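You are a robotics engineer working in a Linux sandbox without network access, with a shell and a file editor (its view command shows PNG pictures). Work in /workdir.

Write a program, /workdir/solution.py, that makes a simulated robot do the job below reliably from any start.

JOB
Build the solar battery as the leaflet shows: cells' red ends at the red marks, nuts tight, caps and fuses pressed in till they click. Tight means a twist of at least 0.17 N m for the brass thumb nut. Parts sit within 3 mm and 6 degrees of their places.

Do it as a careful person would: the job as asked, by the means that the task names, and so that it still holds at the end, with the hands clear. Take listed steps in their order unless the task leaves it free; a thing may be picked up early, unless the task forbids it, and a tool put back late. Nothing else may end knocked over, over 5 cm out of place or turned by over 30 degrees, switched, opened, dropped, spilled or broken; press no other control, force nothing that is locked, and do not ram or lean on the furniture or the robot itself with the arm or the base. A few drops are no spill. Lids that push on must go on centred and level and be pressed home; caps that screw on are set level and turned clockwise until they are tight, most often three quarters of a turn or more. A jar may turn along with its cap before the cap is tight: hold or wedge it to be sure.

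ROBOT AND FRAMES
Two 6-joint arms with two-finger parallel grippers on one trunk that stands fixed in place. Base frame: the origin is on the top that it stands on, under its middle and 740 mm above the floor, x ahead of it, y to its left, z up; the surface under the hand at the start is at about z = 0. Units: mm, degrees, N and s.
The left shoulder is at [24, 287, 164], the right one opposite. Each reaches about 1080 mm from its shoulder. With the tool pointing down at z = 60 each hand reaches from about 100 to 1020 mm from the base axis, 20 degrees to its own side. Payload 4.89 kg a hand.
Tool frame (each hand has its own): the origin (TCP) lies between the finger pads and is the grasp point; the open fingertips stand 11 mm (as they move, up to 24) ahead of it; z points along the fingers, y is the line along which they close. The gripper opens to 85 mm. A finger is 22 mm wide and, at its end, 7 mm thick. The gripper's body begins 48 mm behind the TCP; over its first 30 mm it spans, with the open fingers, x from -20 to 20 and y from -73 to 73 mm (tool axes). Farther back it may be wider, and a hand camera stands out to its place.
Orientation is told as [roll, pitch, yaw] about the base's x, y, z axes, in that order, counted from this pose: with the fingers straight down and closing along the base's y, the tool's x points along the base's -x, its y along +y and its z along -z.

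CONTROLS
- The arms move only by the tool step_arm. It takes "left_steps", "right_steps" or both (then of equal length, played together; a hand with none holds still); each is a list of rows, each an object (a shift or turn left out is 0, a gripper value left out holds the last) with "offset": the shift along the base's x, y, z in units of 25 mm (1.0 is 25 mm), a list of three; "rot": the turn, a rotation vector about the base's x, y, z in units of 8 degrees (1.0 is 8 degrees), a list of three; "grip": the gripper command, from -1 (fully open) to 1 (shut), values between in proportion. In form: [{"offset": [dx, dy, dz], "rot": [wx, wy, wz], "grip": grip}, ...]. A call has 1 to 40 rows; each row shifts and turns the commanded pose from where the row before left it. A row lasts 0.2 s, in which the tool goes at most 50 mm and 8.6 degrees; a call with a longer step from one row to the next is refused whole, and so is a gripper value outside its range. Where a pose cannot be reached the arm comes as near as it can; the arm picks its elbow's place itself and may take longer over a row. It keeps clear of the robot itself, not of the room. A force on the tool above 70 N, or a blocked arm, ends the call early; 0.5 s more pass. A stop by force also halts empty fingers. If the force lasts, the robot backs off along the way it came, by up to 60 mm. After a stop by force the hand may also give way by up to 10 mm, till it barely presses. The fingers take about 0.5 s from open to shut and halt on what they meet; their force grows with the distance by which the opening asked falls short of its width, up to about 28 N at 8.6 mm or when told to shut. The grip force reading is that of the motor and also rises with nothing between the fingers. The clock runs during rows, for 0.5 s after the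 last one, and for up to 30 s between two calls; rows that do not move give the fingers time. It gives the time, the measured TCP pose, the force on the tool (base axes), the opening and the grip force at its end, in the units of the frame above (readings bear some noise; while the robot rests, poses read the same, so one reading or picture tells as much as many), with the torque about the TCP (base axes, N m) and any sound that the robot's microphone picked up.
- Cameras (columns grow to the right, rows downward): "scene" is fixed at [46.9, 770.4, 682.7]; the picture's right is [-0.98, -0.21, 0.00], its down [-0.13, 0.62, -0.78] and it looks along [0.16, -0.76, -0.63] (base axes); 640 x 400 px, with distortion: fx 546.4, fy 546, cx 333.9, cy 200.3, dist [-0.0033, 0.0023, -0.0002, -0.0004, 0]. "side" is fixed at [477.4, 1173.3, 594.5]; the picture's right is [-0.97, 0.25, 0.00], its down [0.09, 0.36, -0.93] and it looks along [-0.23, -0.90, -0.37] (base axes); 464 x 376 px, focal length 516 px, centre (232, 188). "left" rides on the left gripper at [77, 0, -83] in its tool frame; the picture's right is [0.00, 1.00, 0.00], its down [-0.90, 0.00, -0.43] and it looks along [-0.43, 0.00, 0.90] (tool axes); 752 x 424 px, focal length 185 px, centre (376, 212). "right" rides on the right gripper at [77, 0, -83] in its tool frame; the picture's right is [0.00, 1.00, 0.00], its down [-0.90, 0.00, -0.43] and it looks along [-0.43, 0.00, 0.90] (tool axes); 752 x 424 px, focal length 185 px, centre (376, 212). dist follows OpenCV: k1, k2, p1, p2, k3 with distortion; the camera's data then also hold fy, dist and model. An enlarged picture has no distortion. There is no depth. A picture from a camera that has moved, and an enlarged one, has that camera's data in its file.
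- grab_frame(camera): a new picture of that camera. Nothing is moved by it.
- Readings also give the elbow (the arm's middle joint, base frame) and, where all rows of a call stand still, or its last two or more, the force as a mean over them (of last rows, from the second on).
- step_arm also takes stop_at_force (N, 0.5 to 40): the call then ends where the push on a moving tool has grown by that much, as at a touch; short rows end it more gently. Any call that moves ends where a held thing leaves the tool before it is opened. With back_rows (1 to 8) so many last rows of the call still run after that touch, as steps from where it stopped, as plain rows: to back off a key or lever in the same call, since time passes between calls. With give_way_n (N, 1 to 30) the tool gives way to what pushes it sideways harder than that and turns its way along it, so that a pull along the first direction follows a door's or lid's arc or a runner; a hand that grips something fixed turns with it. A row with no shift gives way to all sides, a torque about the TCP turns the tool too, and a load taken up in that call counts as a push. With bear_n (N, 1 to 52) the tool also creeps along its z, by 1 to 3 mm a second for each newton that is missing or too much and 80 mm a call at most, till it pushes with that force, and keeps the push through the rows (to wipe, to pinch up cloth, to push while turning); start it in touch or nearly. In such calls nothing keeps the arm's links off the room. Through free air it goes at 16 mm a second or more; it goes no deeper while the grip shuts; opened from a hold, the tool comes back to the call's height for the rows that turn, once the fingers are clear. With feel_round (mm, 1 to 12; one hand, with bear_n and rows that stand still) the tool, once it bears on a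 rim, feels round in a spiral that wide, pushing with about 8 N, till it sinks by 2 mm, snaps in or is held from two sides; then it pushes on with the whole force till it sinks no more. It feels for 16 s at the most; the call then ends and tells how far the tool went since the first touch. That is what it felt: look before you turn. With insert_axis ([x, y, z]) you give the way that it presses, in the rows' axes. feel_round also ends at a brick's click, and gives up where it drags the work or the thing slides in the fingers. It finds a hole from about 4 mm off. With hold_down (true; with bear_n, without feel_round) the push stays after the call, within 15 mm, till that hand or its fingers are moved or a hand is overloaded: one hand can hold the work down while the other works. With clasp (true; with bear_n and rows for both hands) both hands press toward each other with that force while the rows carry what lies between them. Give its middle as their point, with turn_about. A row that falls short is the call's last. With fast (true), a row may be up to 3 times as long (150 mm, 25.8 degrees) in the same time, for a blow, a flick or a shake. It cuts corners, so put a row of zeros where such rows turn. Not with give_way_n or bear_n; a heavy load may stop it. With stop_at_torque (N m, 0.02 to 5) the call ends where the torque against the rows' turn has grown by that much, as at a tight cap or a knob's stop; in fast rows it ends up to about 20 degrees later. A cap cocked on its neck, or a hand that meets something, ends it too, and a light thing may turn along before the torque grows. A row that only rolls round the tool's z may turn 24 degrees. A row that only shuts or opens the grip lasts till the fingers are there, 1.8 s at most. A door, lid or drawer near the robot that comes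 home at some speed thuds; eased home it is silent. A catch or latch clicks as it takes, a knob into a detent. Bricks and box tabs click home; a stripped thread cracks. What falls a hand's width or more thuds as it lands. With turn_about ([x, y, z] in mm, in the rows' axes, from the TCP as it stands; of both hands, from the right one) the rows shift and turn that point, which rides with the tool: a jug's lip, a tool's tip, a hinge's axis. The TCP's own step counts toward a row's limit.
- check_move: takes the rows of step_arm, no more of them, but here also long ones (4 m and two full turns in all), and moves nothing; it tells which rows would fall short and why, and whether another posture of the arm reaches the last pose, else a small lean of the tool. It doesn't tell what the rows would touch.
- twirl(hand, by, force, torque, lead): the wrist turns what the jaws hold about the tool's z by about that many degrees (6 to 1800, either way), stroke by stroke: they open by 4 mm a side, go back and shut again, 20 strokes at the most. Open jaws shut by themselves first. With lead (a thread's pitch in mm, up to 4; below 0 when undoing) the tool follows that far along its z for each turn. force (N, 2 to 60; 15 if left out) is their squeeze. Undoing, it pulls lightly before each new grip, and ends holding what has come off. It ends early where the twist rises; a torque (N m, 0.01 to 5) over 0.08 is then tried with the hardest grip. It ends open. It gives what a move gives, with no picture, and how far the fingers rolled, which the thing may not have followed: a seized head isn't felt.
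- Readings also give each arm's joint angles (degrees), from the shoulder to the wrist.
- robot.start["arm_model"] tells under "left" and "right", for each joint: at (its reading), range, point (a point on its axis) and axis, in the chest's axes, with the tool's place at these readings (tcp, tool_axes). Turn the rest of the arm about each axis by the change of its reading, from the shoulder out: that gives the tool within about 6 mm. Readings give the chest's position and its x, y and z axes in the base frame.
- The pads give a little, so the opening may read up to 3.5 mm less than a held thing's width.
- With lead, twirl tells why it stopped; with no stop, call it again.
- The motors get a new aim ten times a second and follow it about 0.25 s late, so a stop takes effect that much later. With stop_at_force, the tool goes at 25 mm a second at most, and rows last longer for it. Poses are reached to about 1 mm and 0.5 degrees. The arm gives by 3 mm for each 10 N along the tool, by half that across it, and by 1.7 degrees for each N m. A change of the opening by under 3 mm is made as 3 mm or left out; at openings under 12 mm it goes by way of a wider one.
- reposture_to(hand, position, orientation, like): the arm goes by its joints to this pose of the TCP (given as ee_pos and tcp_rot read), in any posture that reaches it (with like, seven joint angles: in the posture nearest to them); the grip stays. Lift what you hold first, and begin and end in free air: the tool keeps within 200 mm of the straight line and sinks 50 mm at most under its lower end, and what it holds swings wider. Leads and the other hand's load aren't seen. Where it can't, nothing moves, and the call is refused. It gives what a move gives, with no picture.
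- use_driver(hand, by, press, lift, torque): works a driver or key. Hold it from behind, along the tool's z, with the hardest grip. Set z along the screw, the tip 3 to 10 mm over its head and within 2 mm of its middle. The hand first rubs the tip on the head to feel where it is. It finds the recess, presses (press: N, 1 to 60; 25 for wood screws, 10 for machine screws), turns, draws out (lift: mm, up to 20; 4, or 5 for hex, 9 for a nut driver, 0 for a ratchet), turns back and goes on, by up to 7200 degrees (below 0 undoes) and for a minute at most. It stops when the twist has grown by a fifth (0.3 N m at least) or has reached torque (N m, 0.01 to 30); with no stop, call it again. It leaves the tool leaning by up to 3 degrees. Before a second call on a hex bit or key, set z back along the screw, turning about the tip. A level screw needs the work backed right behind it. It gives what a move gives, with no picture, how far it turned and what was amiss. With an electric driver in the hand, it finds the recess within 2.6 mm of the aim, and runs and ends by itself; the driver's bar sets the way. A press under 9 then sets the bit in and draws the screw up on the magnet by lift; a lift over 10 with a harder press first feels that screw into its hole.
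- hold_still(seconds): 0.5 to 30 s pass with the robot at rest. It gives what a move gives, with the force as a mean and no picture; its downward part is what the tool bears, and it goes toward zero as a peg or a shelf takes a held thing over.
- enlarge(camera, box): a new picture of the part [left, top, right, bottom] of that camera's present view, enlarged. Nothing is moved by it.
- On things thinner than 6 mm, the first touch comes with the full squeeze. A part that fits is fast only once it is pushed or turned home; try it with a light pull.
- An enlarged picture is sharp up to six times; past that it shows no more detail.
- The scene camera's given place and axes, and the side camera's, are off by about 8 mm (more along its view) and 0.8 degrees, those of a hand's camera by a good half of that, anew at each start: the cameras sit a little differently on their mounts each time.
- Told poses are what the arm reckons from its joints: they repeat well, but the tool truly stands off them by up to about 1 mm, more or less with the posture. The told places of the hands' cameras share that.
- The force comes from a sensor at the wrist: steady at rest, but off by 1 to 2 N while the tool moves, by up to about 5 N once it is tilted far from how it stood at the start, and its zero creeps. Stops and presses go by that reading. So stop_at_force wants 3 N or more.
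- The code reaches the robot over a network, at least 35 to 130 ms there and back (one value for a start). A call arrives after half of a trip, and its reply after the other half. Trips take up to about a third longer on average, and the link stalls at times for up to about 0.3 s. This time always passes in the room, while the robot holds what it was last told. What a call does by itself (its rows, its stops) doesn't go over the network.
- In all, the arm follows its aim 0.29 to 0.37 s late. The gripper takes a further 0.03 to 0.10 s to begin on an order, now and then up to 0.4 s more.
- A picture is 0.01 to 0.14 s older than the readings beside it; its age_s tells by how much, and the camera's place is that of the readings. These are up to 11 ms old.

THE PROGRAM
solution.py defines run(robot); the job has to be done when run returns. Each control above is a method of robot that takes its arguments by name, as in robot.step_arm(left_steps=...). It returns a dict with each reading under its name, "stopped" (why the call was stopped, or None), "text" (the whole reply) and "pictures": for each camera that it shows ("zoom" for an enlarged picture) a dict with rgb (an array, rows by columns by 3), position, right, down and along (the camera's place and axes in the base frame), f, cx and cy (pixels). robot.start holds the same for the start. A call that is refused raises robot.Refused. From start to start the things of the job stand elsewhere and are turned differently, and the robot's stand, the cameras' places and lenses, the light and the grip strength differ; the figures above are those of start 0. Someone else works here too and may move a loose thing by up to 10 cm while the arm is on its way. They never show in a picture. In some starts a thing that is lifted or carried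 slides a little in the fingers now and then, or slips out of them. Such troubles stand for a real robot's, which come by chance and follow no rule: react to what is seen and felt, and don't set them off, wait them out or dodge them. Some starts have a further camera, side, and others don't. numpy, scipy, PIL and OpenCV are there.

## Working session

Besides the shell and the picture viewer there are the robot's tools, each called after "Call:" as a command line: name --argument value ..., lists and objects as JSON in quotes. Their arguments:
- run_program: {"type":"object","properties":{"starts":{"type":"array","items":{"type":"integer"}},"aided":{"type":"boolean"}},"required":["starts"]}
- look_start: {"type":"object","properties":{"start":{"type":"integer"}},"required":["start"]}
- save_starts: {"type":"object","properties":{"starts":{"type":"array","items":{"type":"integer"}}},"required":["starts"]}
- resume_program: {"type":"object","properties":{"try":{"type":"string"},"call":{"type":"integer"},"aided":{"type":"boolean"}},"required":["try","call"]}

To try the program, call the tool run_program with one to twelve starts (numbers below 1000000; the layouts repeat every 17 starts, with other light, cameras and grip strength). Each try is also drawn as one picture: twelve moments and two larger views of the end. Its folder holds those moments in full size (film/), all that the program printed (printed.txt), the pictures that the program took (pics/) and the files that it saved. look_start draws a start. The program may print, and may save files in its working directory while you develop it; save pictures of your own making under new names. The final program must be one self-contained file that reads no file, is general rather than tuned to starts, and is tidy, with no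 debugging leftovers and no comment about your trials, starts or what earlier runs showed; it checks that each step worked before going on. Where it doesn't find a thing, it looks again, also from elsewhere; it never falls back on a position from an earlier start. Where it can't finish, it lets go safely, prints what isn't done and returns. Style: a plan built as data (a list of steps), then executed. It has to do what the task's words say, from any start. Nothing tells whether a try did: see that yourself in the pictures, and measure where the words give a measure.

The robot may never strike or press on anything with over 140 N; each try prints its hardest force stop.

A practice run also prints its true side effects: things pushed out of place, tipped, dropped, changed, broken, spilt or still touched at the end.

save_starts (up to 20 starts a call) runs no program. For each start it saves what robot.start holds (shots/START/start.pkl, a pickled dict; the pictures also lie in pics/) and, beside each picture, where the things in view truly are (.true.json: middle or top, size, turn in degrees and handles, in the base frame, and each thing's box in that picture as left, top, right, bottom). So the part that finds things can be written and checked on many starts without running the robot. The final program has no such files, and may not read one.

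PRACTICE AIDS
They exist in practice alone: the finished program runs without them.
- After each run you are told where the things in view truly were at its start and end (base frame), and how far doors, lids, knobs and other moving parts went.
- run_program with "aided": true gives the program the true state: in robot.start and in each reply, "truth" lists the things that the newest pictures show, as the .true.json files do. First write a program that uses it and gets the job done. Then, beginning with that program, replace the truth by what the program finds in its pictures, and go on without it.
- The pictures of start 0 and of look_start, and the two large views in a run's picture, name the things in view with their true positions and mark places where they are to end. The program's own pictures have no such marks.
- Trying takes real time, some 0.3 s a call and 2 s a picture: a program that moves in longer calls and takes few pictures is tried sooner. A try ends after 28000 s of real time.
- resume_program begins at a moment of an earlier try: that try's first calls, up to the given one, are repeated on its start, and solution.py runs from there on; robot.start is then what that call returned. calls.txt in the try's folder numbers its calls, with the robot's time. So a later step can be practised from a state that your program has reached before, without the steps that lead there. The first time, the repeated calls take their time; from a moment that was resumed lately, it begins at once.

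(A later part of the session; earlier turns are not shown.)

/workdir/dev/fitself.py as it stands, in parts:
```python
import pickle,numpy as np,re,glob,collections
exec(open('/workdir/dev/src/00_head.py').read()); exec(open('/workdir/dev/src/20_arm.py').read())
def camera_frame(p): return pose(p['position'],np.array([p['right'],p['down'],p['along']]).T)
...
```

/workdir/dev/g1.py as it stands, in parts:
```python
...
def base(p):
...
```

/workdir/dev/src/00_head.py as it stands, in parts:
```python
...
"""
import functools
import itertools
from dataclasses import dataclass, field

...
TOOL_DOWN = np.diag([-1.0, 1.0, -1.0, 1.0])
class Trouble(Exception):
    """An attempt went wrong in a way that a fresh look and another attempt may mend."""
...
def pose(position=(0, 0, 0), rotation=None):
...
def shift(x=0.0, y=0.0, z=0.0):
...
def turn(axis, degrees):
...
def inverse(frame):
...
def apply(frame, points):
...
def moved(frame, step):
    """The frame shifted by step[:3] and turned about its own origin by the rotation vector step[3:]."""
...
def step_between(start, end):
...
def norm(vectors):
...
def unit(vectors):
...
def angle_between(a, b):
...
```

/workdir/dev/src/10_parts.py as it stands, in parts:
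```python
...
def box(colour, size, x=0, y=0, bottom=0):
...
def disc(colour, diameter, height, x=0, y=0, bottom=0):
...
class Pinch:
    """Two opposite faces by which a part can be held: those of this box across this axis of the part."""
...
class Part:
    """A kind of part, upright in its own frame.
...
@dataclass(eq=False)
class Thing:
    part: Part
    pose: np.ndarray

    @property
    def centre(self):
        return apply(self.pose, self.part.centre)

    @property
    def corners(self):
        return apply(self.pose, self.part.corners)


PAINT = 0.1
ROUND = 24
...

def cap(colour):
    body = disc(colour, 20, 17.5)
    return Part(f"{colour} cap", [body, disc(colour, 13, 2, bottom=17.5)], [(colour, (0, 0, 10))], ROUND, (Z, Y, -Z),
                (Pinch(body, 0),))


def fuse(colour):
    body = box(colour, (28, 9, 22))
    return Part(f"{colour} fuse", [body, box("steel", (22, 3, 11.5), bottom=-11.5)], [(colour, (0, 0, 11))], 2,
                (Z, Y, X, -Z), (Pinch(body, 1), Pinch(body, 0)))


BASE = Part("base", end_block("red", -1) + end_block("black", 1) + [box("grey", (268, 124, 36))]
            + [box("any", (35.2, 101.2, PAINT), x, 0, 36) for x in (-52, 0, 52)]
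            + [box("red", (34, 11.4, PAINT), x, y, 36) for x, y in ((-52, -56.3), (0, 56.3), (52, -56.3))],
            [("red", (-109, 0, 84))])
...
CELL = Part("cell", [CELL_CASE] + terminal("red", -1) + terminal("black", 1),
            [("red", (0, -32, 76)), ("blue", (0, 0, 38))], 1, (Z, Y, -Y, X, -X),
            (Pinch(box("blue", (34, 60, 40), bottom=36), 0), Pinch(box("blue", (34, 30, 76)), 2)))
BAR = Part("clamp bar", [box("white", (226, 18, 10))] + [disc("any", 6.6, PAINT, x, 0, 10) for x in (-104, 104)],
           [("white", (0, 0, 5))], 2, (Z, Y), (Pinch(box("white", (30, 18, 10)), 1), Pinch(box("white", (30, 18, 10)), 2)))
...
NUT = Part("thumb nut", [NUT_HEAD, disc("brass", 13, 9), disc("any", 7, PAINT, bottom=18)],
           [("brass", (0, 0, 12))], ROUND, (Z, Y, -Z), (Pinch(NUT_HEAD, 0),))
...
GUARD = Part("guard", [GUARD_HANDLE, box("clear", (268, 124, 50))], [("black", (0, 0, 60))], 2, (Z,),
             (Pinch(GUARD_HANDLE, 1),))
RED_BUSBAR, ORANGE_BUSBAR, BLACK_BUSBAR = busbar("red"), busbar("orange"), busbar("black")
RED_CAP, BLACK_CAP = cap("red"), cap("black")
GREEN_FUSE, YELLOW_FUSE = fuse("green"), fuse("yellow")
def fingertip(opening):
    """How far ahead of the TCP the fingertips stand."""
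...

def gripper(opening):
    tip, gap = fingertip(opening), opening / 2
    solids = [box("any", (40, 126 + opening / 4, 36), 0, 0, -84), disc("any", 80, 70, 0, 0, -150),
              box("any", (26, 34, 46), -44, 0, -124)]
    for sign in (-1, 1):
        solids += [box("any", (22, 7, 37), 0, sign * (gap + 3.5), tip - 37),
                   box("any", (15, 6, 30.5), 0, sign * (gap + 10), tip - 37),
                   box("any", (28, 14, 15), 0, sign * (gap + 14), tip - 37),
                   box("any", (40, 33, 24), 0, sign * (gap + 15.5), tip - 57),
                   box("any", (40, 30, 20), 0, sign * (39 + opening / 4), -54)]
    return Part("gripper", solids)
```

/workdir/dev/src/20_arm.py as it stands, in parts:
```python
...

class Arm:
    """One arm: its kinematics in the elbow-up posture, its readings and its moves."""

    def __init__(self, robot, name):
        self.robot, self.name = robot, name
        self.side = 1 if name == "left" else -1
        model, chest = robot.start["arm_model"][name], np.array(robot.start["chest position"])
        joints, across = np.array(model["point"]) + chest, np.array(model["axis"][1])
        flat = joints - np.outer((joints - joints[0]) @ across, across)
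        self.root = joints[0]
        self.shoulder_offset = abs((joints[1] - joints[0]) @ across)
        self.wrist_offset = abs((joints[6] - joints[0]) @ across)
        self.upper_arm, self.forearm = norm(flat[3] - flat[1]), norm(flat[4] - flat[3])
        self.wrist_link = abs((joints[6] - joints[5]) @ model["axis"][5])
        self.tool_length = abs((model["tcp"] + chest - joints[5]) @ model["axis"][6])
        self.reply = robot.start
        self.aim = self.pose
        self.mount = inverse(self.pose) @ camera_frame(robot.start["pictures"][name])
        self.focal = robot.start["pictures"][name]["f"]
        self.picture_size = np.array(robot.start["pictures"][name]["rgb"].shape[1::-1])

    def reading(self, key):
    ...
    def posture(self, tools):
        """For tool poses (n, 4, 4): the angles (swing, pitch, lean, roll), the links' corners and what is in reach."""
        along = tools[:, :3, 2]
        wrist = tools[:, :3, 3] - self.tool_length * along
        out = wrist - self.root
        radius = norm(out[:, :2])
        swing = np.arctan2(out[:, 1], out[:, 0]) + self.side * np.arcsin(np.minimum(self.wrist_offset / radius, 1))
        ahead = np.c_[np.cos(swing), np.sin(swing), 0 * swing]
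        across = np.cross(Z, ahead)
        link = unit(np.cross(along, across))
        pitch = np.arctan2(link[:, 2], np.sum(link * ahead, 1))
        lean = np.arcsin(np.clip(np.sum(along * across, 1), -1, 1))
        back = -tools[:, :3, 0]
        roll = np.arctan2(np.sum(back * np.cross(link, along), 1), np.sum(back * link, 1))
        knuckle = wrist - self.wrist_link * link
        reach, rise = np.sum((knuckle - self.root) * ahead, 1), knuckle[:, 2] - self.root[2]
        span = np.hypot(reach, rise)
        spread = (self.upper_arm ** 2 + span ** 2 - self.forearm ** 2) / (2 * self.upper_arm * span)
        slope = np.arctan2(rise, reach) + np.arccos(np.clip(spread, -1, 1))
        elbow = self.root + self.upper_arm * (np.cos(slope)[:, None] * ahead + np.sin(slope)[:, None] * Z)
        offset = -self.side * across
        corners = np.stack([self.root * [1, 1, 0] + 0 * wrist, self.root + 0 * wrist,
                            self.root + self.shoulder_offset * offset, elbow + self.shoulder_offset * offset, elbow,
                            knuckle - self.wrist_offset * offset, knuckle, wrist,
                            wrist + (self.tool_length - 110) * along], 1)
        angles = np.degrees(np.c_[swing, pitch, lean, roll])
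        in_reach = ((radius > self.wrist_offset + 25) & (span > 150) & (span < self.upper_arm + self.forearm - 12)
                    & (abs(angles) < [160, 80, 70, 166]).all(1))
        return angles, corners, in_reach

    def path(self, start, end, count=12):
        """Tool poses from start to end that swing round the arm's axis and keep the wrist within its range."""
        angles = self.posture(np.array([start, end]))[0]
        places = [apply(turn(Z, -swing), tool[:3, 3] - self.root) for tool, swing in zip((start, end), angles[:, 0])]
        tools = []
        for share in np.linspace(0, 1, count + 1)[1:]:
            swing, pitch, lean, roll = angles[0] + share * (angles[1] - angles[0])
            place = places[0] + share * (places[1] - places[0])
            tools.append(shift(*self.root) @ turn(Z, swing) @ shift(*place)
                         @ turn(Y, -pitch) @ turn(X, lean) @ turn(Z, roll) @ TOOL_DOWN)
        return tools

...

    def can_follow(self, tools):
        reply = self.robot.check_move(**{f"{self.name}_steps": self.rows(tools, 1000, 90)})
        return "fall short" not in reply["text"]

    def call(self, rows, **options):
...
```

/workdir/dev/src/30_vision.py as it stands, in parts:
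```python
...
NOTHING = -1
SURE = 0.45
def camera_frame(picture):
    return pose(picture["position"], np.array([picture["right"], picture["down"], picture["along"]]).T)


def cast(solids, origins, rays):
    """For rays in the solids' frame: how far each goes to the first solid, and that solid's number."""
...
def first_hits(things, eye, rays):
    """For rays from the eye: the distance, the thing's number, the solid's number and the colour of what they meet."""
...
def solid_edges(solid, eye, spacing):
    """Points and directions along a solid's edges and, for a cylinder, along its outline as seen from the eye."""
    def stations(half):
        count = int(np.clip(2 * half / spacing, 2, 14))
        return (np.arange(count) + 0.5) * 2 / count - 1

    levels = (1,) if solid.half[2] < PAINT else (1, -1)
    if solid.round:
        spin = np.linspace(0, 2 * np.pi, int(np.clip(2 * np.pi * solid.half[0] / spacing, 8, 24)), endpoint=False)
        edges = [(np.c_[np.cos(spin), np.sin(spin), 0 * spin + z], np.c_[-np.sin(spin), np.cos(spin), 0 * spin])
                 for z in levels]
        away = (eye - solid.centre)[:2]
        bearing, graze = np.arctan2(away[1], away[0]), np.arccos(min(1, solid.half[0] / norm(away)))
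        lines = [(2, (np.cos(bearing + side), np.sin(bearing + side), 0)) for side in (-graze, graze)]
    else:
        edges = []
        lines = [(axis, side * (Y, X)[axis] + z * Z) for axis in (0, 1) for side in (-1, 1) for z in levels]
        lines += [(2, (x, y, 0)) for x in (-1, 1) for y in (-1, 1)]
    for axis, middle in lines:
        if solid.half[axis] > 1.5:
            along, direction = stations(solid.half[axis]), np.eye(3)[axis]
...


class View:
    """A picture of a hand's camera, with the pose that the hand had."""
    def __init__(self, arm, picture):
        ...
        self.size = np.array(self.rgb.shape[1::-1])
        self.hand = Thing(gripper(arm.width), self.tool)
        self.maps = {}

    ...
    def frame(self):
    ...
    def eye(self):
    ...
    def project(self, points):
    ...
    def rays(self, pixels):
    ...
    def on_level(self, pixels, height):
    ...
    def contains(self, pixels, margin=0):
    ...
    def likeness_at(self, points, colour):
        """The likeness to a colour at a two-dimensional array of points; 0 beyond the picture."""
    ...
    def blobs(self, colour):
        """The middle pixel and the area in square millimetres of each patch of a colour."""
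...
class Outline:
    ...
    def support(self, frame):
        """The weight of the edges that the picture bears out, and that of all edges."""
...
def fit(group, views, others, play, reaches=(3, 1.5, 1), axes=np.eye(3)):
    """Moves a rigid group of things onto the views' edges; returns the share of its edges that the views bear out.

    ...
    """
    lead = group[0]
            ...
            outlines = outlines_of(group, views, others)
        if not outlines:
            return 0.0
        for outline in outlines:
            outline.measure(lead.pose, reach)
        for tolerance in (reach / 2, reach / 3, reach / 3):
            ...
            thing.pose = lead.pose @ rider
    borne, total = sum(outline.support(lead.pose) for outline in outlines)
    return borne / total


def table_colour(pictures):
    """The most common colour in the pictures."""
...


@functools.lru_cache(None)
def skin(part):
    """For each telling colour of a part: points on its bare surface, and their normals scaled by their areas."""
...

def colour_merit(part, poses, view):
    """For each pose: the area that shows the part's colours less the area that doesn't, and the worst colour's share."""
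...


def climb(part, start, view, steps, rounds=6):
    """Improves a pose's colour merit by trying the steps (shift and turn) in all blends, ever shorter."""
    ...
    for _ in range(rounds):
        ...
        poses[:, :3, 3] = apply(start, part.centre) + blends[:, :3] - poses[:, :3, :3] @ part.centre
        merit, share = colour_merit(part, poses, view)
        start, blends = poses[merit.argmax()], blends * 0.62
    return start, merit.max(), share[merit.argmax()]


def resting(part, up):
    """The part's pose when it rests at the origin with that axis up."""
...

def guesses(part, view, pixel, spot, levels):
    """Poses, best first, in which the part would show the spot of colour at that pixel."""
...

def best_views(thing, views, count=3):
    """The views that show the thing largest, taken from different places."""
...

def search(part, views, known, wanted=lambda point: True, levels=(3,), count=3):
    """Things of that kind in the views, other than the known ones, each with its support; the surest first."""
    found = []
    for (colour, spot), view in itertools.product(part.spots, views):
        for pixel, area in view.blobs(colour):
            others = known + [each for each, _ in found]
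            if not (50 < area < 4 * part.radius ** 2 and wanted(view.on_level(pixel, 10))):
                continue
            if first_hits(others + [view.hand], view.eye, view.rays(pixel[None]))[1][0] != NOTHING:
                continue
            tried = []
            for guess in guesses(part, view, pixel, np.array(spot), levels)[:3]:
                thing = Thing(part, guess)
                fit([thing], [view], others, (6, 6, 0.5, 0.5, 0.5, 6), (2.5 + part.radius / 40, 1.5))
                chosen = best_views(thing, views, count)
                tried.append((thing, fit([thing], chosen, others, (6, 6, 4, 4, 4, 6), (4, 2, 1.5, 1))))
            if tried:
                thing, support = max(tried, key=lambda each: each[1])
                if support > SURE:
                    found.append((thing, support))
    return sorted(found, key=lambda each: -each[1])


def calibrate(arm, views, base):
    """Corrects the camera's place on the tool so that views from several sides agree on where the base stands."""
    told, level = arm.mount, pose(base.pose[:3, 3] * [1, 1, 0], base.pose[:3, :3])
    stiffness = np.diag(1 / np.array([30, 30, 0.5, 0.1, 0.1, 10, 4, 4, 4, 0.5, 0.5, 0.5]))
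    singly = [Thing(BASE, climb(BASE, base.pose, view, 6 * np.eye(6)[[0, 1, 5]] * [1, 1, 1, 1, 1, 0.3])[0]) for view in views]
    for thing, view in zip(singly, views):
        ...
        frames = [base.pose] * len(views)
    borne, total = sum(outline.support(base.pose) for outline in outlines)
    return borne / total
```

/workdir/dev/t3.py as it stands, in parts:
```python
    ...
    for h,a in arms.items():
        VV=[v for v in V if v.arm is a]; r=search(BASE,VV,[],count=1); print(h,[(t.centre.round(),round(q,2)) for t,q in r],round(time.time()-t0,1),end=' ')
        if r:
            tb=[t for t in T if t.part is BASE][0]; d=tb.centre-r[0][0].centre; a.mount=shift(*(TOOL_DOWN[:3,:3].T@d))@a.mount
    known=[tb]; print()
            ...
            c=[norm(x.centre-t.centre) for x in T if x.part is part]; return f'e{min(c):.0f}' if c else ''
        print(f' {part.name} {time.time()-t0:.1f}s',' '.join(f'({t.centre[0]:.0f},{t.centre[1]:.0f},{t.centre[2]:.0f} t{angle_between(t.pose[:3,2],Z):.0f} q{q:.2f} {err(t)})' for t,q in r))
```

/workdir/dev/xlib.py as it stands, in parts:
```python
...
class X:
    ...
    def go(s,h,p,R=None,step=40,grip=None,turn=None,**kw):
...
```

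View /workdir/view/m.png

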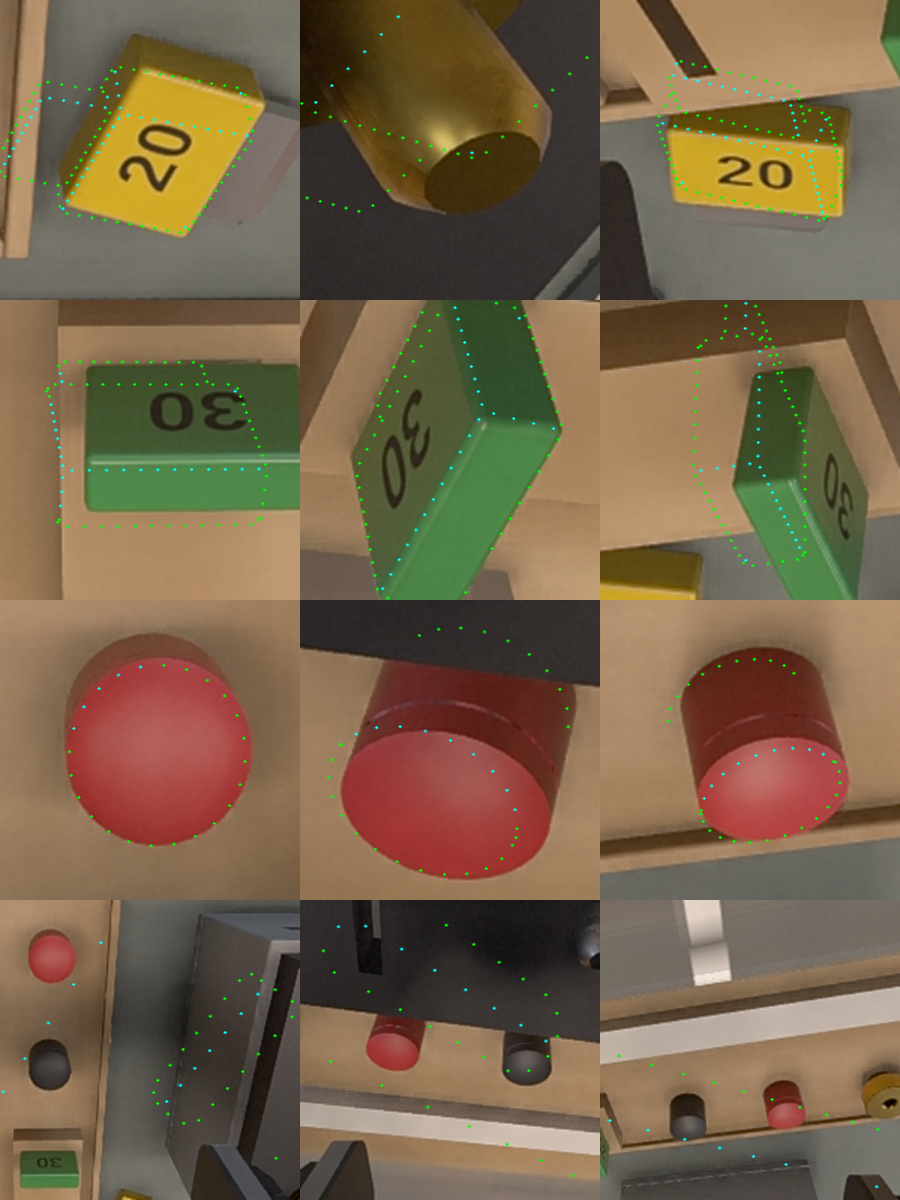

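```bash
cd /workdir/dev; df -h /workdir | tail -1
python3 - <<'E'
s=open('src/10_parts.py').read()
a=s.index('def cap('); b=s.index('def fuse(')
s=s[:a]+'''def cap(colour):
    body = disc(colour, 20, 20)
    return Part(f"{colour} cap", [body, disc("any", 7, PAINT, bottom=-PAINT)], [(colour, (0, 0, 10))], ROUND, (Z, Y, -Z),
                (Pinch(body, 0),))


'''+s[b:]
s=s.replace('''              box("any", (26, 34, 46), -44, 0, -124)]''','''              box("any", (26, 34, 46), -44, 0, -124), box("any", (50, 46, 54), 75, 0, -122)]''')
s=s.replace('def gripper(opening):','@functools.lru_cache(None)\ndef gripper(opening):')
open('src/10_parts.py','w').write(s)

s=open('src/30_vision.py').read()
s=s.replace('gripper(arm.width)','gripper(round(arm.width))')
s=s.replace('levels = (1,) if solid.half[2] < PAINT else (1, -1)','levels = (np.sign(solid.centre[2]),) if solid.half[2] < PAINT else (1, -1)')
a=s.index('def colour_merit'); b=s.index('def climb')
s=s[:a]+'''def colour_merit(part, poses, views):
    """For each pose: the area that shows the part's colours less the area that doesn't, and the worst colour's share."""
    turned = np.swapaxes(poses[:, :3, :3], 1, 2)
    areas, matches = np.zeros((2, len(skin(part)), len(poses)))
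    for index, (colour, (points, normals)) in enumerate(skin(part).items()):
        points, normals = points @ turned + poses[:, None, :3, 3], normals @ turned
        for view in views:
            seen = np.maximum(np.sum(normals * unit(view.eye - points), -1), 0) * view.contains(view.project(points))
            areas[index] += seen.sum(1)
            matches[index] += np.sum(seen * view.likeness_at(points, colour), 1)
    shares = np.where(areas >= 0.12 * areas.sum(0), matches / (areas + 1), 1)
    return np.sum(matches - 0.5 * areas, 0), shares.min(0)


'''+s[b:]
s=s.replace('def climb(part, start, view, steps, rounds=6):','def climb(part, start, views, steps, rounds=6):').replace('merit, share = colour_merit(part, poses, view)\n        start','merit, share = colour_merit(part, poses, views)\n        start')
a=s.index('def guesses'); b=s.index('def best_views')
s=s[:a]+'''def strides(length, degrees):
    """Steps along the table and about the vertical."""
    return [(length, 0, 0, 0, 0, 0), (0, length, 0, 0, 0, 0), (0, 0, 0, 0, 0, degrees)]


def guesses(part, view, pixel, spot, levels):
    """Poses, best first, in which the part would show the spot of colour at that pixel."""
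    found = []
    for (rank, up), level in itertools.product(enumerate(part.rests), levels):
        rest = shift(z=level) @ resting(part, up)
        on_axis = up[2] != 0 and not spot[:2].any()
        spins = np.arange(0, 360 / part.symmetry if on_axis else 360, 15)
        poses = np.array([turn(Z, spin) @ rest for spin in spins])
        spots = poses[:, :3, :3] @ spot + poses[:, :3, 3]
        poses[:, :3, 3] += view.on_level(pixel, spots[0, 2]) - spots
        merit, share = colour_merit(part, poses, [view])
        peaks = np.flatnonzero((merit >= np.roll(merit, 1)) & (merit >= np.roll(merit, -1)) & (share > 0.3))
        for peak in peaks[np.argsort(-merit[peaks])][:2]:
            best, worth, share_there = climb(part, poses[peak], [view], strides(2 + part.radius / 15, 7), 5)
            if share_there > 0.45 and worth > 0:
                found.append((worth * (1.15 if rank == 0 else 1), best))
    found.sort(key=lambda each: -each[0])
    return [best for worth, best in found[:4] if worth > 0.6 * found[0][0]]


'''+s[b:]
a=s.index('def search'); b=s.index('def calibrate')
s=s[:a]+'''def search(part, views, known, wanted=lambda point: True, levels=(3,), count=3):
    """Things of that kind in the views, other than the known ones; the surest first."""
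    patches = [(order, -area, view, pixel, spot) for order, (colour, spot) in enumerate(part.spots) for view in views
               for pixel, area in view.blobs(colour)
               if 50 < area < 4 * part.radius ** 2 and wanted(view.on_level(pixel, 10))]
    found = []
    for _, _, view, pixel, spot in sorted(patches, key=lambda patch: patch[:2]):
        others = known + found
        if first_hits(others + [view.hand], view.eye, view.rays(pixel[None]))[1][0] != NOTHING:
            continue
        tried = []
        for guess in guesses(part, view, pixel, np.array(spot), levels):
            thing = Thing(part, guess)
            chosen = best_views(thing, views, count)
            if part.radius > 100:
                thing.pose = climb(part, guess, chosen, strides(part.radius / 6, 2))[0]
            fit([thing], [view], others, (6, 6, 0.5, 0.5, 0.5, 6), (2.5 + part.radius / 40, 1.5))
            if thing.support > 0.7 * SURE:
                fit([thing], chosen, others, (6, 6, 4, 4, 4, 6), (4, 2, 1.5, 1))
                tried += [thing] * (thing.support > SURE)
        if tried:
            found.append(max(tried, key=lambda each: (each.support - SURE / 2) * each.weight ** 0.5 * (1.1 - each.tilt / 900)))
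    return sorted(found, key=lambda each: -each.support)


'''+s[b:]
s=s.replace('''        if not outlines:
            return 0.0
''','''        if not outlines:
            lead.support = 0.0
            return False
''').replace('''    borne, total = sum(outline.support(lead.pose) for outline in outlines)
    return borne / total

''','''    borne, lead.weight = sum(outline.support(lead.pose) for outline in outlines)
    lead.support = borne / lead.weight
    return lead.support > SURE

''').replace("returns the share of its edges that the views bear out.","tells whether the views bear it out there.")
s=s.replace("climb(BASE, base.pose, view, 6 * np.eye(6)[[0, 1, 5]] * [1, 1, 1, 1, 1, 0.3])[0]","climb(BASE, base.pose, [view], strides(6, 2))[0]")
s=s.replace('''    borne, total = sum(outline.support(base.pose) for outline in outlines)
    return borne / total''','''    borne, total = sum(outline.support(base.pose) for outline in outlines)
    return borne > SURE * total''')
open('src/30_vision.py','w').write(s)

s=open('src/10_parts.py').read()
s=s.replace('''class Thing:
    part: Part
    pose: np.ndarray
''','''class Thing:
    """A part in its place. support: the share of its edges that the last pictures bore out; weight: how many they were."""
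    part: Part
    pose: np.ndarray
    support: float = 0.0
    weight: float = 0.0

    @property
    def tilt(self):
        return angle_between(self.pose[:3, 2], Z)
''')
s+='''
# ---------------------------------------------------------------- the plan

@dataclass(eq=False)
class Step:
    """A part and its seat in the base's frame.

    entry: how far above its seat the part first meets the base. let_go: the height at which it may be let go.
    finish: what is done to it then. lean: how far the tool may lean while putting it in.
    """
    label: str
    part: Part
    seat: np.ndarray
    entry: float
    let_go: float = 1.5
    finish: str = ""
    lean: float = 0.0


PLAN = [
    Step("first cell", CELL, shift(-52, 0, 9), 27),
    Step("middle cell", CELL, shift(0, 0, 9) @ turn(Z, 180), 27),
    Step("last cell", CELL, shift(52, 0, 9), 27),
    Step("clamp bar", BAR, shift(0, 0, 85), 11),
    Step("red busbar", RED_BUSBAR, shift(-78, -33, 88), 14),
    Step("first orange busbar", ORANGE_BUSBAR, shift(-26, 33, 88), 12),
    Step("second orange busbar", ORANGE_BUSBAR, shift(26, -33, 88), 12),
    Step("black busbar", BLACK_BUSBAR, shift(78, 33, 88), 14),
    *[Step(f"nut {number + 1}", NUT, shift(x, y, 90.3), 9.7, 6.5, "tighten")
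      for number, (x, y) in enumerate(itertools.product((-52, 0, 52), (-33, 33)))],
    Step("red cap", RED_CAP, shift(-104, -33, 90.3), 11.7, 4, "press"),
    Step("black cap", BLACK_CAP, shift(104, 33, 90.3), 11.7, 4, "press"),
    Step("green fuse", GREEN_FUSE, shift(-109, 36, 84), 11.5, 7, "press", 60),
    Step("yellow fuse", YELLOW_FUSE, shift(109, -36, 84), 11.5, 7, "press", 60),
    Step("guard", GUARD, shift(0, 0, 72), 12),
]

'''
open('src/10_parts.py','w').write(s)

s=open('src/20_arm.py').read()
a=s.index('    def can_follow')
s=s[:a]+'''    def call(self, control, **arguments):
        self.reply = getattr(self.robot, control)(**arguments)
        self.clicked |= any(sound in str(self.reply.get("heard")) for sound in ("snap", "click"))

    def step(self, rows, **options):
        self.call("step_arm", **{f"{self.name}_steps": rows}, **options)

    def follow(self, tools, pace=45, opening=None, **options):
        """Moves through the poses, pace mm to a row; tells whether the last one was reached without a stop."""
        rows = self.rows(tools, pace, 8.2)
        if opening is not None:
            rows[0]["grip"] = grip_command(opening)
        for first in range(0, len(rows), 40):
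            self.step(rows[first:first + 40], **options)
            if self.reply["stopped"] or "out of reach" in self.reply["text"]:
                self.aim = self.pose
                return False
        miss = step_between(tools[-1], self.pose)
        self.aim = moved(tools[-1], miss * (0.3 if norm(miss[:3]) < 2 else 1))
        return True

    def move(self, tools, **options):
        if not self.follow(tools, **options):
            raise Trouble(f"the {self.name} hand was stopped on its way")

    def lower(self, tool, force, pace=3):
        """Goes gently to a pose; tells whether it met something before."""
        return not self.follow([tool], pace, stop_at_force=force)

    def bear(self, force, seconds, **options):
        """Pushes straight down with that force."""
        self.step([{}] * round(5 * seconds), bear_n=force, insert_axis=[0, 0, -1], **options)
        self.aim = shift(z=-0.45 * max(self.reading("ft_force")[2], 0)) @ self.pose

    def grip(self, opening):
        self.step([{"grip": grip_command(opening)}])

    def picture(self, points, margin=12):
        """A picture enlarged so far that it just shows the points."""
        local = apply(inverse(self.pose @ self.mount), points)
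        pixels = self.picture_size / 2 + self.focal * local[:, :2] / np.maximum(local[:, 2:], 10)
        low, high = np.clip([pixels.min(0), pixels.max(0)], 0, self.picture_size)
        needed = high - low + 2 * margin * self.focal / np.median(local[:, 2])
        half = self.picture_size / 2 * np.clip(max(needed / self.picture_size), 1 / 6, 0.99)
        middle = np.clip((low + high) / 2, half, self.picture_size - half)
        reply = self.robot.enlarge(camera=self.name, box=[round(each) for each in np.r_[middle - half, middle + half]])
        return View(self, reply["pictures"]["zoom"])


def grip_command(opening):
    return float(np.clip(1 - 2 * opening / 85, -1, 1))

'''
s=s.replace('''        self.reply = robot.start
''','''        self.reply, self.clicked, self.calibrated = robot.start, False, False
        self.table_colour = None
''')
s=s.replace('''    def path(self''','''    def balls(self, tools):
        """The middles of balls that fill the arm and the hand at each tool pose; their radii are BALL_RADII."""
        corners = self.posture(tools)[1]
        links = [corners[:, link] + share * (corners[:, link + 1] - corners[:, link])
                 for link, (count, _) in enumerate(LINK_BALLS) for share in np.arange(1, count + 1) / count]
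        hand = HAND_BALLS[:, :3] @ np.swapaxes(tools[:, :3, :3], 1, 2) + tools[:, None, :3, 3]
        return np.concatenate([np.stack(links, 1), hand], 1)

    def path(self''')
s=s.replace('''class Arm:''','''LINK_BALLS = ((3, 72), (3, 70), (8, 70), (2, 62), (7, 52), (3, 55), (2, 55), (3, 50))
HAND_BALLS = np.array([(0, 0, -90, 50), (0, 0, 0, 25), (0, 50, -50, 30), (0, -50, -50, 30), (80, 0, -96, 30)])
BALL_RADII = np.r_[[radius for count, radius in LINK_BALLS for _ in range(count)], HAND_BALLS[:, 3]]
COLUMN, TRUNK, LIMB, WRIST, HAND = slice(0, 3), slice(0, 14), slice(8, None), slice(22, 31), slice(27, None)


def gaps(balls, others, mine=slice(None), theirs=slice(None)):
    """The least distance between two sets of an arm's balls, for each pose."""
    apart = norm(balls[..., mine, None, :] - others[..., None, theirs, :])
    return (apart - BALL_RADII[mine, None] - BALL_RADII[theirs]).min((-1, -2))


class Arm:''')
s=s.replace('(span > 150)','(span > 135)')
open('src/20_arm.py','w').write(s)
E
cat > src/40_room.py <<'E'
# ---------------------------------------------------------------- room to move

class Relief:
    """The height of things over a patch of the table, also when they are thickened by some margins."""

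    def __init__(self, things, low, high, pitch, margins, floor=0.0):
        self.low, self.pitch = np.array(low[:2], float), pitch
        self.shape = np.ceil((np.array(high[:2]) - self.low) / pitch).astype(int)
        heights = np.full(self.shape, floor, np.float32)
        for thing in things:
            back = inverse(thing.pose)
            for solid in thing.part.solids:
                cells = self.cells(apply(thing.pose, solid.corners))
                (x0, y0), (x1, y1) = cells.min(0), cells.max(0) + 1
                if solid.half[2] > PAINT and x1 - x0 > 1 and y1 - y0 > 1:
                    places = np.moveaxis(np.mgrid[x0:x1, y0:y1, :1][..., 0], 0, -1) * pitch + [*self.low, 500]
                    drop = cast([solid], apply(back, places), np.broadcast_to(-back[:3, 2], places.shape))[0]
                    heights[x0:x1, y0:y1] = np.maximum(heights[x0:x1, y0:y1], 500 - drop)
        sizes = [2 * round(margin / pitch) + 1 for margin in margins]
        self.levels = [cv2.dilate(heights, cv2.getStructuringElement(cv2.MORPH_ELLIPSE, (size, size))) for size in sizes]

    def cells(self, points):
        return np.clip(np.rint((points[..., :2] - self.low) / self.pitch).astype(int), 0, self.shape - 1)

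    def headroom(self, points):
        """For each margin, how far the points lie above the things."""
        cells = self.cells(points)
        flat = cells[..., 0] * self.shape[1] + cells[..., 1]
        return np.array([points[..., 2] - level.ravel()[flat] for level in self.levels])


class Table:
    """What a survey shows besides the parts: where the table is bare, the trays and the leaflet."""
    PITCH = 4

    def __init__(self, views):
        self.grid = np.moveaxis(np.mgrid[0:700:self.PITCH, -1100:1300:self.PITCH, 6:7][..., 0], 0, -1).astype(float)
        self.elbow_room = self.PITCH * cv2.distanceTransform(self.seen(views, "table", 3, 1), cv2.DIST_L2, 3)
        self.fixtures, self.back = [], 560
        for patch in self.patches(self.seen(views, "wood", 3, 5), 8000):
            (x, y), (length, width), angle = cv2.minAreaRect(patch.astype(np.float32))
            rims = [box("any", (5, width + 2, 10.5), side * (length - 3) / 2) for side in (-1, 1)]
            rims += [box("any", (length + 2, 5, 10.5), 0, side * (width - 3) / 2) for side in (-1, 1)]
            self.fixtures.append(Thing(Part("tray", [box("any", (length, width, 6))] + rims), shift(x, y) @ turn(Z, angle)))
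        for patch in self.patches(self.seen(views, "white", 7, 7) * (self.grid[..., 0] > 450), 6000)[:1]:
            self.back = np.percentile(patch[:, 0], 0.5)
            foot = patch[patch[:, 0] < self.back + 50, 1]
            sheet = Part("leaflet", [box("any", (300, np.ptp(foot) + 20, 8), 150, 0, -4)])
            self.fixtures.append(Thing(sheet, shift(self.back, (foot.min() + foot.max()) / 2) @ turn(Y, -50)))

    def seen(self, views, colour, closing, opening):
        mask = np.uint8(np.max([view.likeness_at(self.grid, colour) > 0.5 for view in views], 0))
        mask = cv2.morphologyEx(mask, cv2.MORPH_CLOSE, np.ones((closing, closing)))
        return cv2.morphologyEx(mask, cv2.MORPH_OPEN, np.ones((opening, opening)))

    def patches(self, mask, least_area):
        _, labels, stats, _ = cv2.connectedComponentsWithStats(np.uint8(mask))
        areas = stats[1:, cv2.CC_STAT_AREA] * self.PITCH ** 2
        return [self.grid[labels == index + 1][:, :2] for index in np.argsort(-areas) if areas[index] > least_area]

    def free_spots(self, radius, things):
        """Places, some way apart, where a part of that radius has the bare table to itself; the roomiest first."""
        spots, room = self.grid[::5, ::5].reshape(-1, 3) * [1, 1, 0], self.elbow_room[::5, ::5].ravel()
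        for thing in things:
            local = apply(inverse(thing.pose), spots + thing.centre * Z) - thing.part.centre
            apart = norm(np.maximum(abs(local) - np.ptp(thing.part.corners, axis=0) / 2, 0))
            room = np.minimum(room, apart - 0.4 * thing.corners[:, 2].max())
        room = np.where((spots[:, 0] > 100) & (spots[:, 0] < self.back - 20), np.minimum(room - radius, 50), 0)
        return spots[room > 15], room[room > 15]


class Room:
    """Where the arms may go: clear of themselves, each other, the walls and the fixed cameras."""

    def __init__(self, robot, arms):
        self.arms = arms
        self.cameras = np.array([picture["position"] for name, picture in robot.start["pictures"].items()
                                 if name in ("scene", "side")])
        self.sides = (arms[1].pose[1, 3] - 480, max(arms[0].pose[1, 3] + 250, 900))

    def other(self, arm):
        return self.arms[arm is self.arms[0]]

    def strain(self, arm, tools):
        """A cost for each tool pose: small where the arm is at ease, infinite where it can't or mustn't be."""
        angles, _, in_reach = arm.posture(tools)
        balls = arm.balls(tools)
        limb, radii = balls[:, LIMB], BALL_RADII[LIMB]
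        other = self.other(arm)
        room = np.min([gaps(balls, balls, HAND, TRUNK) - 22,
                       gaps(balls, other.balls(other.aim[None]), LIMB, COLUMN) - 22,
                       (limb[..., 1] - radii).min(1) - self.sides[0], self.sides[1] - (limb[..., 1] + radii).max(1),
                       730 - (limb[..., 0] + radii).max(1),
                       (norm(limb[..., :2] - [-40, 0]) - radii).min(1) - 35,
                       (norm(limb[:, :, None] - self.cameras).min(2) - radii).min(1) - 70], 0)
        cost = np.clip(1 - room / 30, 0, 1) + np.clip(abs(angles[:, 3]) - 140, 0, 30) / 60
        return np.where(in_reach & (room > 0), cost, np.inf)

    def way(self, arm, start, end):
        """Poses that lead from start to end, if need be by a bow away from the arm's own column."""
        direct = arm.path(start, end)
        middle = direct[len(direct) // 2 - 1]
        outward = unit((middle[:3, 3] - arm.root) * [1, 1, 0])
        for bow in (0, 60, 130, -60):
            via = shift(*bow * outward) @ middle
            tools = arm.path(start, via, 6) + arm.path(via, end, 6)
            if np.isfinite(self.strain(arm, np.array(tools[1:-1]))).all():
                return tools
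        return direct

    def make_way(self, arm, tools, always=False):
        """Has the other arm swing aside if it stands near these poses of the arm."""
        other, balls = self.other(arm), arm.balls(np.array(tools))
        if not always and gaps(balls, other.balls(other.aim[None])).min() > 45:
            return
        stands = np.array([shift(*other.root[:2]) @ turn(Z, other.side * swing) @ shift(reach, -other.side * other.wrist_offset, 270)
                           @ turn(Z, -other.side * swing / 2) @ TOOL_DOWN
                           for swing in (65, 80, 50, 35, 100, 20, 0, -20, -40) for reach in (400, 330, 520)])
        clear = np.array([min(gaps(balls, each).min(), 70) for each in other.balls(stands)])
        merit = clear - 15 * self.strain(other, stands) - 0.3 * np.arange(len(stands))
        risen = shift(z=max(0, 220 - other.aim[2, 3])) @ other.aim
        if not np.isfinite(self.strain(other, risen[None])[0]):
            risen = other.aim
        for index in np.argsort(-merit)[:6]:
            way = [risen] + self.way(other, risen, stands[index])
            if np.isfinite(merit[index]) and gaps(other.balls(np.array(way[2:])), arm.balls(arm.aim[None])).min() > 20:
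                return other.move(way)


# ---------------------------------------------------------------- choosing grips

def pad_points(opening):
    return np.array([(x, side * (opening / 2 + 3), fingertip(opening) - back)
                     for x in (-11, 0, 11) for side in (-1, 1) for back in (-1, 8, 16)])


@functools.lru_cache(None)
def grips_of(part):
    """Ways to hold a part: the tool's poses in the part's frame, the widths, and costs for the poorer holds."""
    grips = []
    for number, pinch in enumerate(part.pinches):
        faces, closing = pinch.faces, np.eye(3)[pinch.axis]
        width = 2 * faces.half[pinch.axis]
        face = np.array(list(itertools.product(np.linspace(-0.95, 0.95, 20), repeat=2)))
        face = np.insert(face, pinch.axis, 0, 1) * faces.half
        area = 4 * faces.half.prod() / faces.half[pinch.axis]
        for slant in range(0, 360, 15):
            along = apply(turn(closing, slant), -X if pinch.axis == 2 else -Z)
            across, extent = np.cross(closing, along), abs(along) @ faces.half
            for depth, offset in itertools.product((5, 6.5, 8, 11, 14, 17), (0, -5, 5, -10, 10) if slant % 90 else (0,)):
                tip = (depth - extent) * along + offset * across
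                held = face[((face - tip) @ along < 0) & (abs((face - tip) @ across) < 11)]
                hold = len(held) / len(face) * area
                if depth > 2 * extent - 1.9 or hold < 45:
                    continue
                tool = pose(faces.centre + tip - fingertip(width) * along, np.c_[across, closing, along])
                pads = apply(tool, pad_points(width))
                if ((apply(inverse(tool), part.corners)[:, 2] < fingertip(width) - 48).any()
                        or any((abs(pads - solid.centre) < solid.half).all(1).any() for solid in part.solids)):
                    continue
                cost = 3 * max(0, 1 - hold / min(0.7 * area, 300)) + abs(held.mean(0) @ across) / 8 + 0.3 * number
                turns = ([turn(Z, spin) @ tool for spin in range(0, 360, 15)] if faces.round else [tool, tool @ turn(Z, 180)])
                grips += [(each, width, cost) for each in turns]
    return tuple(np.array(each) for each in zip(*grips))


@functools.lru_cache(None)
def hand_points(opening):
    solids = gripper(opening).solids
    return np.vstack([solid_edges(solid, 999 * X, 5)[0] for solid in solids] + [gripper(opening).corners])


def leans(tools):
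    return angle_between(tools[..., :3, 2], -Z)


@dataclass
class Carry:
    """How a thing is taken and where it goes. grip: the tool's pose in the thing's frame."""
    cost: float
    arm: Arm
    grip: np.ndarray
    width: float
    opening: float
    target: np.ndarray = None
    staged: bool = False


class Surroundings:
    """The things that a hand has to keep clear of, and what it costs to be among them."""
    STEEPEST = 52
    RELEASE = 5

    def __init__(self, room, things, shunned=()):
        self.room, self.things, self.shunned = room, things, shunned
        self.coarse = Relief(things, (-100, -1200), (900, 1400), 6, (45,))
        self.top = 22 + max(thing.corners[:, 2].max() for thing in things if thing.part.name != "leaflet")

    def close_up(self, point, floor=0.0):
        return Relief(self.things, point - 260, point + 260, 1, (1.4, 3, 7), floor)

    def lifted(self, tools, load=None):
        """The tool poses raised, if need be, until the hand and its load (points in the tool's frame) clear everything."""
        points = np.vstack([gripper(30).corners] + ([] if load is None else [load]))
        lowest = (points @ tools[..., 2, :3, None])[..., 0].min(-1) + tools[..., 2, 3]
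        tools = tools.copy()
        tools[..., 2, 3] += np.maximum(self.top - lowest, 0)
        return tools

    def arm_cost(self, arm, tools, load=None):
        cost = np.maximum(self.room.strain(arm, tools), self.room.strain(arm, self.lifted(tools, load)))
        wrist_room = self.coarse.headroom(arm.balls(tools)[:, WRIST])[0] - BALL_RADII[WRIST]
        cost = np.where((wrist_room.min(1) > 0) & (leans(tools) < self.STEEPEST), cost + leans(tools) / 25, np.inf)
        for tool in self.shunned:
            alike = (norm(tools[:, :3, 3] - tool[:3, 3]) < 25) & (angle_between(tools[:, :3, 0], tool[:3, 0]) < 25)
            cost = cost + 1.5 * alike
        return cost

    @staticmethod
    def hand_cost(relief, tools, openings):
        points = np.vstack([hand_points(round(opening)) for opening in openings])
        touches = np.hstack([relief.headroom(points @ np.swapaxes(some[:, :3, :3], 1, 2) + some[:, None, :3, 3]).min(-1) < 1
                             for some in np.array_split(tools, 1 + len(tools) // 100)])
        return np.where(touches[0], np.inf, 0.9 * touches[1] + 0.4 * touches[2])

    def takes(self, thing, arms, suits):
        """Ways to take the thing, the cheapest first, with grips that suit."""
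        grips, widths, costs = grips_of(thing.part)
        tools = thing.pose @ grips
        usable = np.flatnonzero((leans(tools) < self.STEEPEST) & (abs(tools[:, 2, 1]) < 0.35) & suits(grips))
        relief = self.close_up(thing.centre, max(0.0, min(thing.corners[:, 2].min(), 6)))
        found = []
        for width in set(widths[usable]):
            some = usable[widths[usable] == width]
            by_arm = [self.arm_cost(arm, tools[some]) + costs[some] + 0.1 * abs(tools[some, 2, 1]) * 57 for arm in arms]
            worth_it = np.argsort(np.min(by_arm, 0))[:min(600, np.isfinite(np.min(by_arm, 0)).sum())]
            if not len(worth_it):
                continue
            openings = [min(width + extra, 85) for extra in (16, 8)]
            by_opening = np.array([self.hand_cost(relief, tools[some[worth_it]], (width, opening)) + extra_cost
                                   for opening, extra_cost in zip(openings, (0, 0.5))])
            for arm, arm_costs in zip(arms, by_arm):
                found += [Carry(cost, arm, grips[index], width, openings[choice]) for cost, index, choice
                          in zip(arm_costs[worth_it] + by_opening.min(0), some[worth_it], by_opening.argmin(0))
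                          if np.isfinite(cost)]
        return sorted(found, key=lambda carry: carry.cost)

    def with_target(self, part, carry, targets, relief, extra=0.0):
        """The carry with the cheapest of the targets."""
        tools = targets @ carry.grip
        costs = self.arm_cost(carry.arm, tools, apply(inverse(carry.grip), part.corners)) + extra
        costs = costs + abs(carry.arm.posture(tools)[0][:, 3]) / 900
        near = np.argsort(costs)[:24]
        costs = costs[near] + self.hand_cost(relief, tools[near], (carry.width + self.RELEASE,))
        return dataclasses.replace(carry, cost=carry.cost + costs.min(), target=targets[near[costs.argmin()]])

    def to_seat(self, thing, step, seat, arms):
        """The cheapest way to carry the thing straight to its seat, or None."""
        targets, relief = seat_poses(step, seat), self.close_up(seat[:3, 3])
        takes = self.takes(thing, arms, lambda grips: (leans(grips) <= step.lean + 1) & (abs(grips[:, 2, 1]) < 0.1))
        best = None
        for arm in arms:
            for carry in [each for each in takes if each.arm is arm][:40]:
                if best is None or carry.cost < best.cost - 0.15:
                    carry = self.with_target(thing.part, carry, targets, relief)
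                    best = carry if carry.cost < (best.cost if best else np.inf) else best
        return best

    def to_table(self, thing, takes, up, spots):
        """Ways to set the thing down on one of the spots with that axis up, the cheapest first."""
        rest = resting(thing.part, up)
        places, room = spots
        extra = (50 - room) / 25 + norm(places - thing.centre) / 400
        chosen = []
        for index in np.argsort(extra):
            if len(chosen) < 10 and all(norm(places[index] - places[other]) > 90 for other in chosen):
                chosen.append(index)
        carries = []
        for index in chosen:
            targets = np.array([shift(*places[index]) @ turn(Z, spin) @ rest for spin in range(0, 360, 30)])
            relief = Relief(self.things, places[index] - 200, places[index] + 200, 3, (3, 6, 12))
            for arm in self.room.arms:
                fitting = [carry for carry in takes if carry.arm is arm and leans(rest @ carry.grip) < self.STEEPEST
                           and apply(rest @ carry.grip, pad_points(carry.width))[:, 2].min() > 0.3]
                carries += [self.with_target(thing.part, carry, targets, relief, extra[index]) for carry in fitting[:2]]
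        return sorted((dataclasses.replace(carry, staged=True) for carry in carries if np.isfinite(carry.cost)),
                      key=lambda carry: carry.cost)


def seat_poses(step, seat):
    """The seat as the part may take it, however it is turned."""
    lifted = shift(z=step.let_go - 3 if step.lean else 0) @ seat
    return np.array([lifted @ turn(Z, spin) for spin in np.arange(0, 360, 360 / step.part.symmetry)])

E
sed -i 's/^import functools/import dataclasses\nimport functools/; s/^from dataclasses import dataclass, field/from dataclasses import dataclass/' src/00_head.py
python3 - <<'E'
import re
s=open('/workdir/dev/t3.py').read()
s=s.replace("for t,q in r]","for t in r for q in [t.support]]").replace("r[0][0].centre","r[0].centre").replace("known+=[t for t in r for q in [t.support]]","known+=r").replace("for t,q in r))","for t in r for q in [t.support]))")
open('/workdir/dev/t3.py','w').write(s)
E
python3 t3.py 5 1
```

```text
/dev/vda        252G  1.8G   80G   3% /Traceback (most recent call last):
  File "/workdir/dev/t3.py", line 7, in <module>
    VV=[v for v in V if v.arm is a]; r=search(BASE,VV,[],count=1); print(h,[(t.centre.round(),round(q,2)) for t in r for q in [t.support]],round(time.time()-t0,1),end=' ')
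                                       ~~~~~~^^^^^^^^^^^^^^^^^^^^
  File "/workdir/dev/src/30_vision.py", line 419, in search
    tried += [thing] * (thing.support > SURE)
             ~~~~~~~~^~~~~~~~~~~~~~~~~~~~~~~~
TypeError: can't multiply sequence by non-int of type 'numpy.bool'
```

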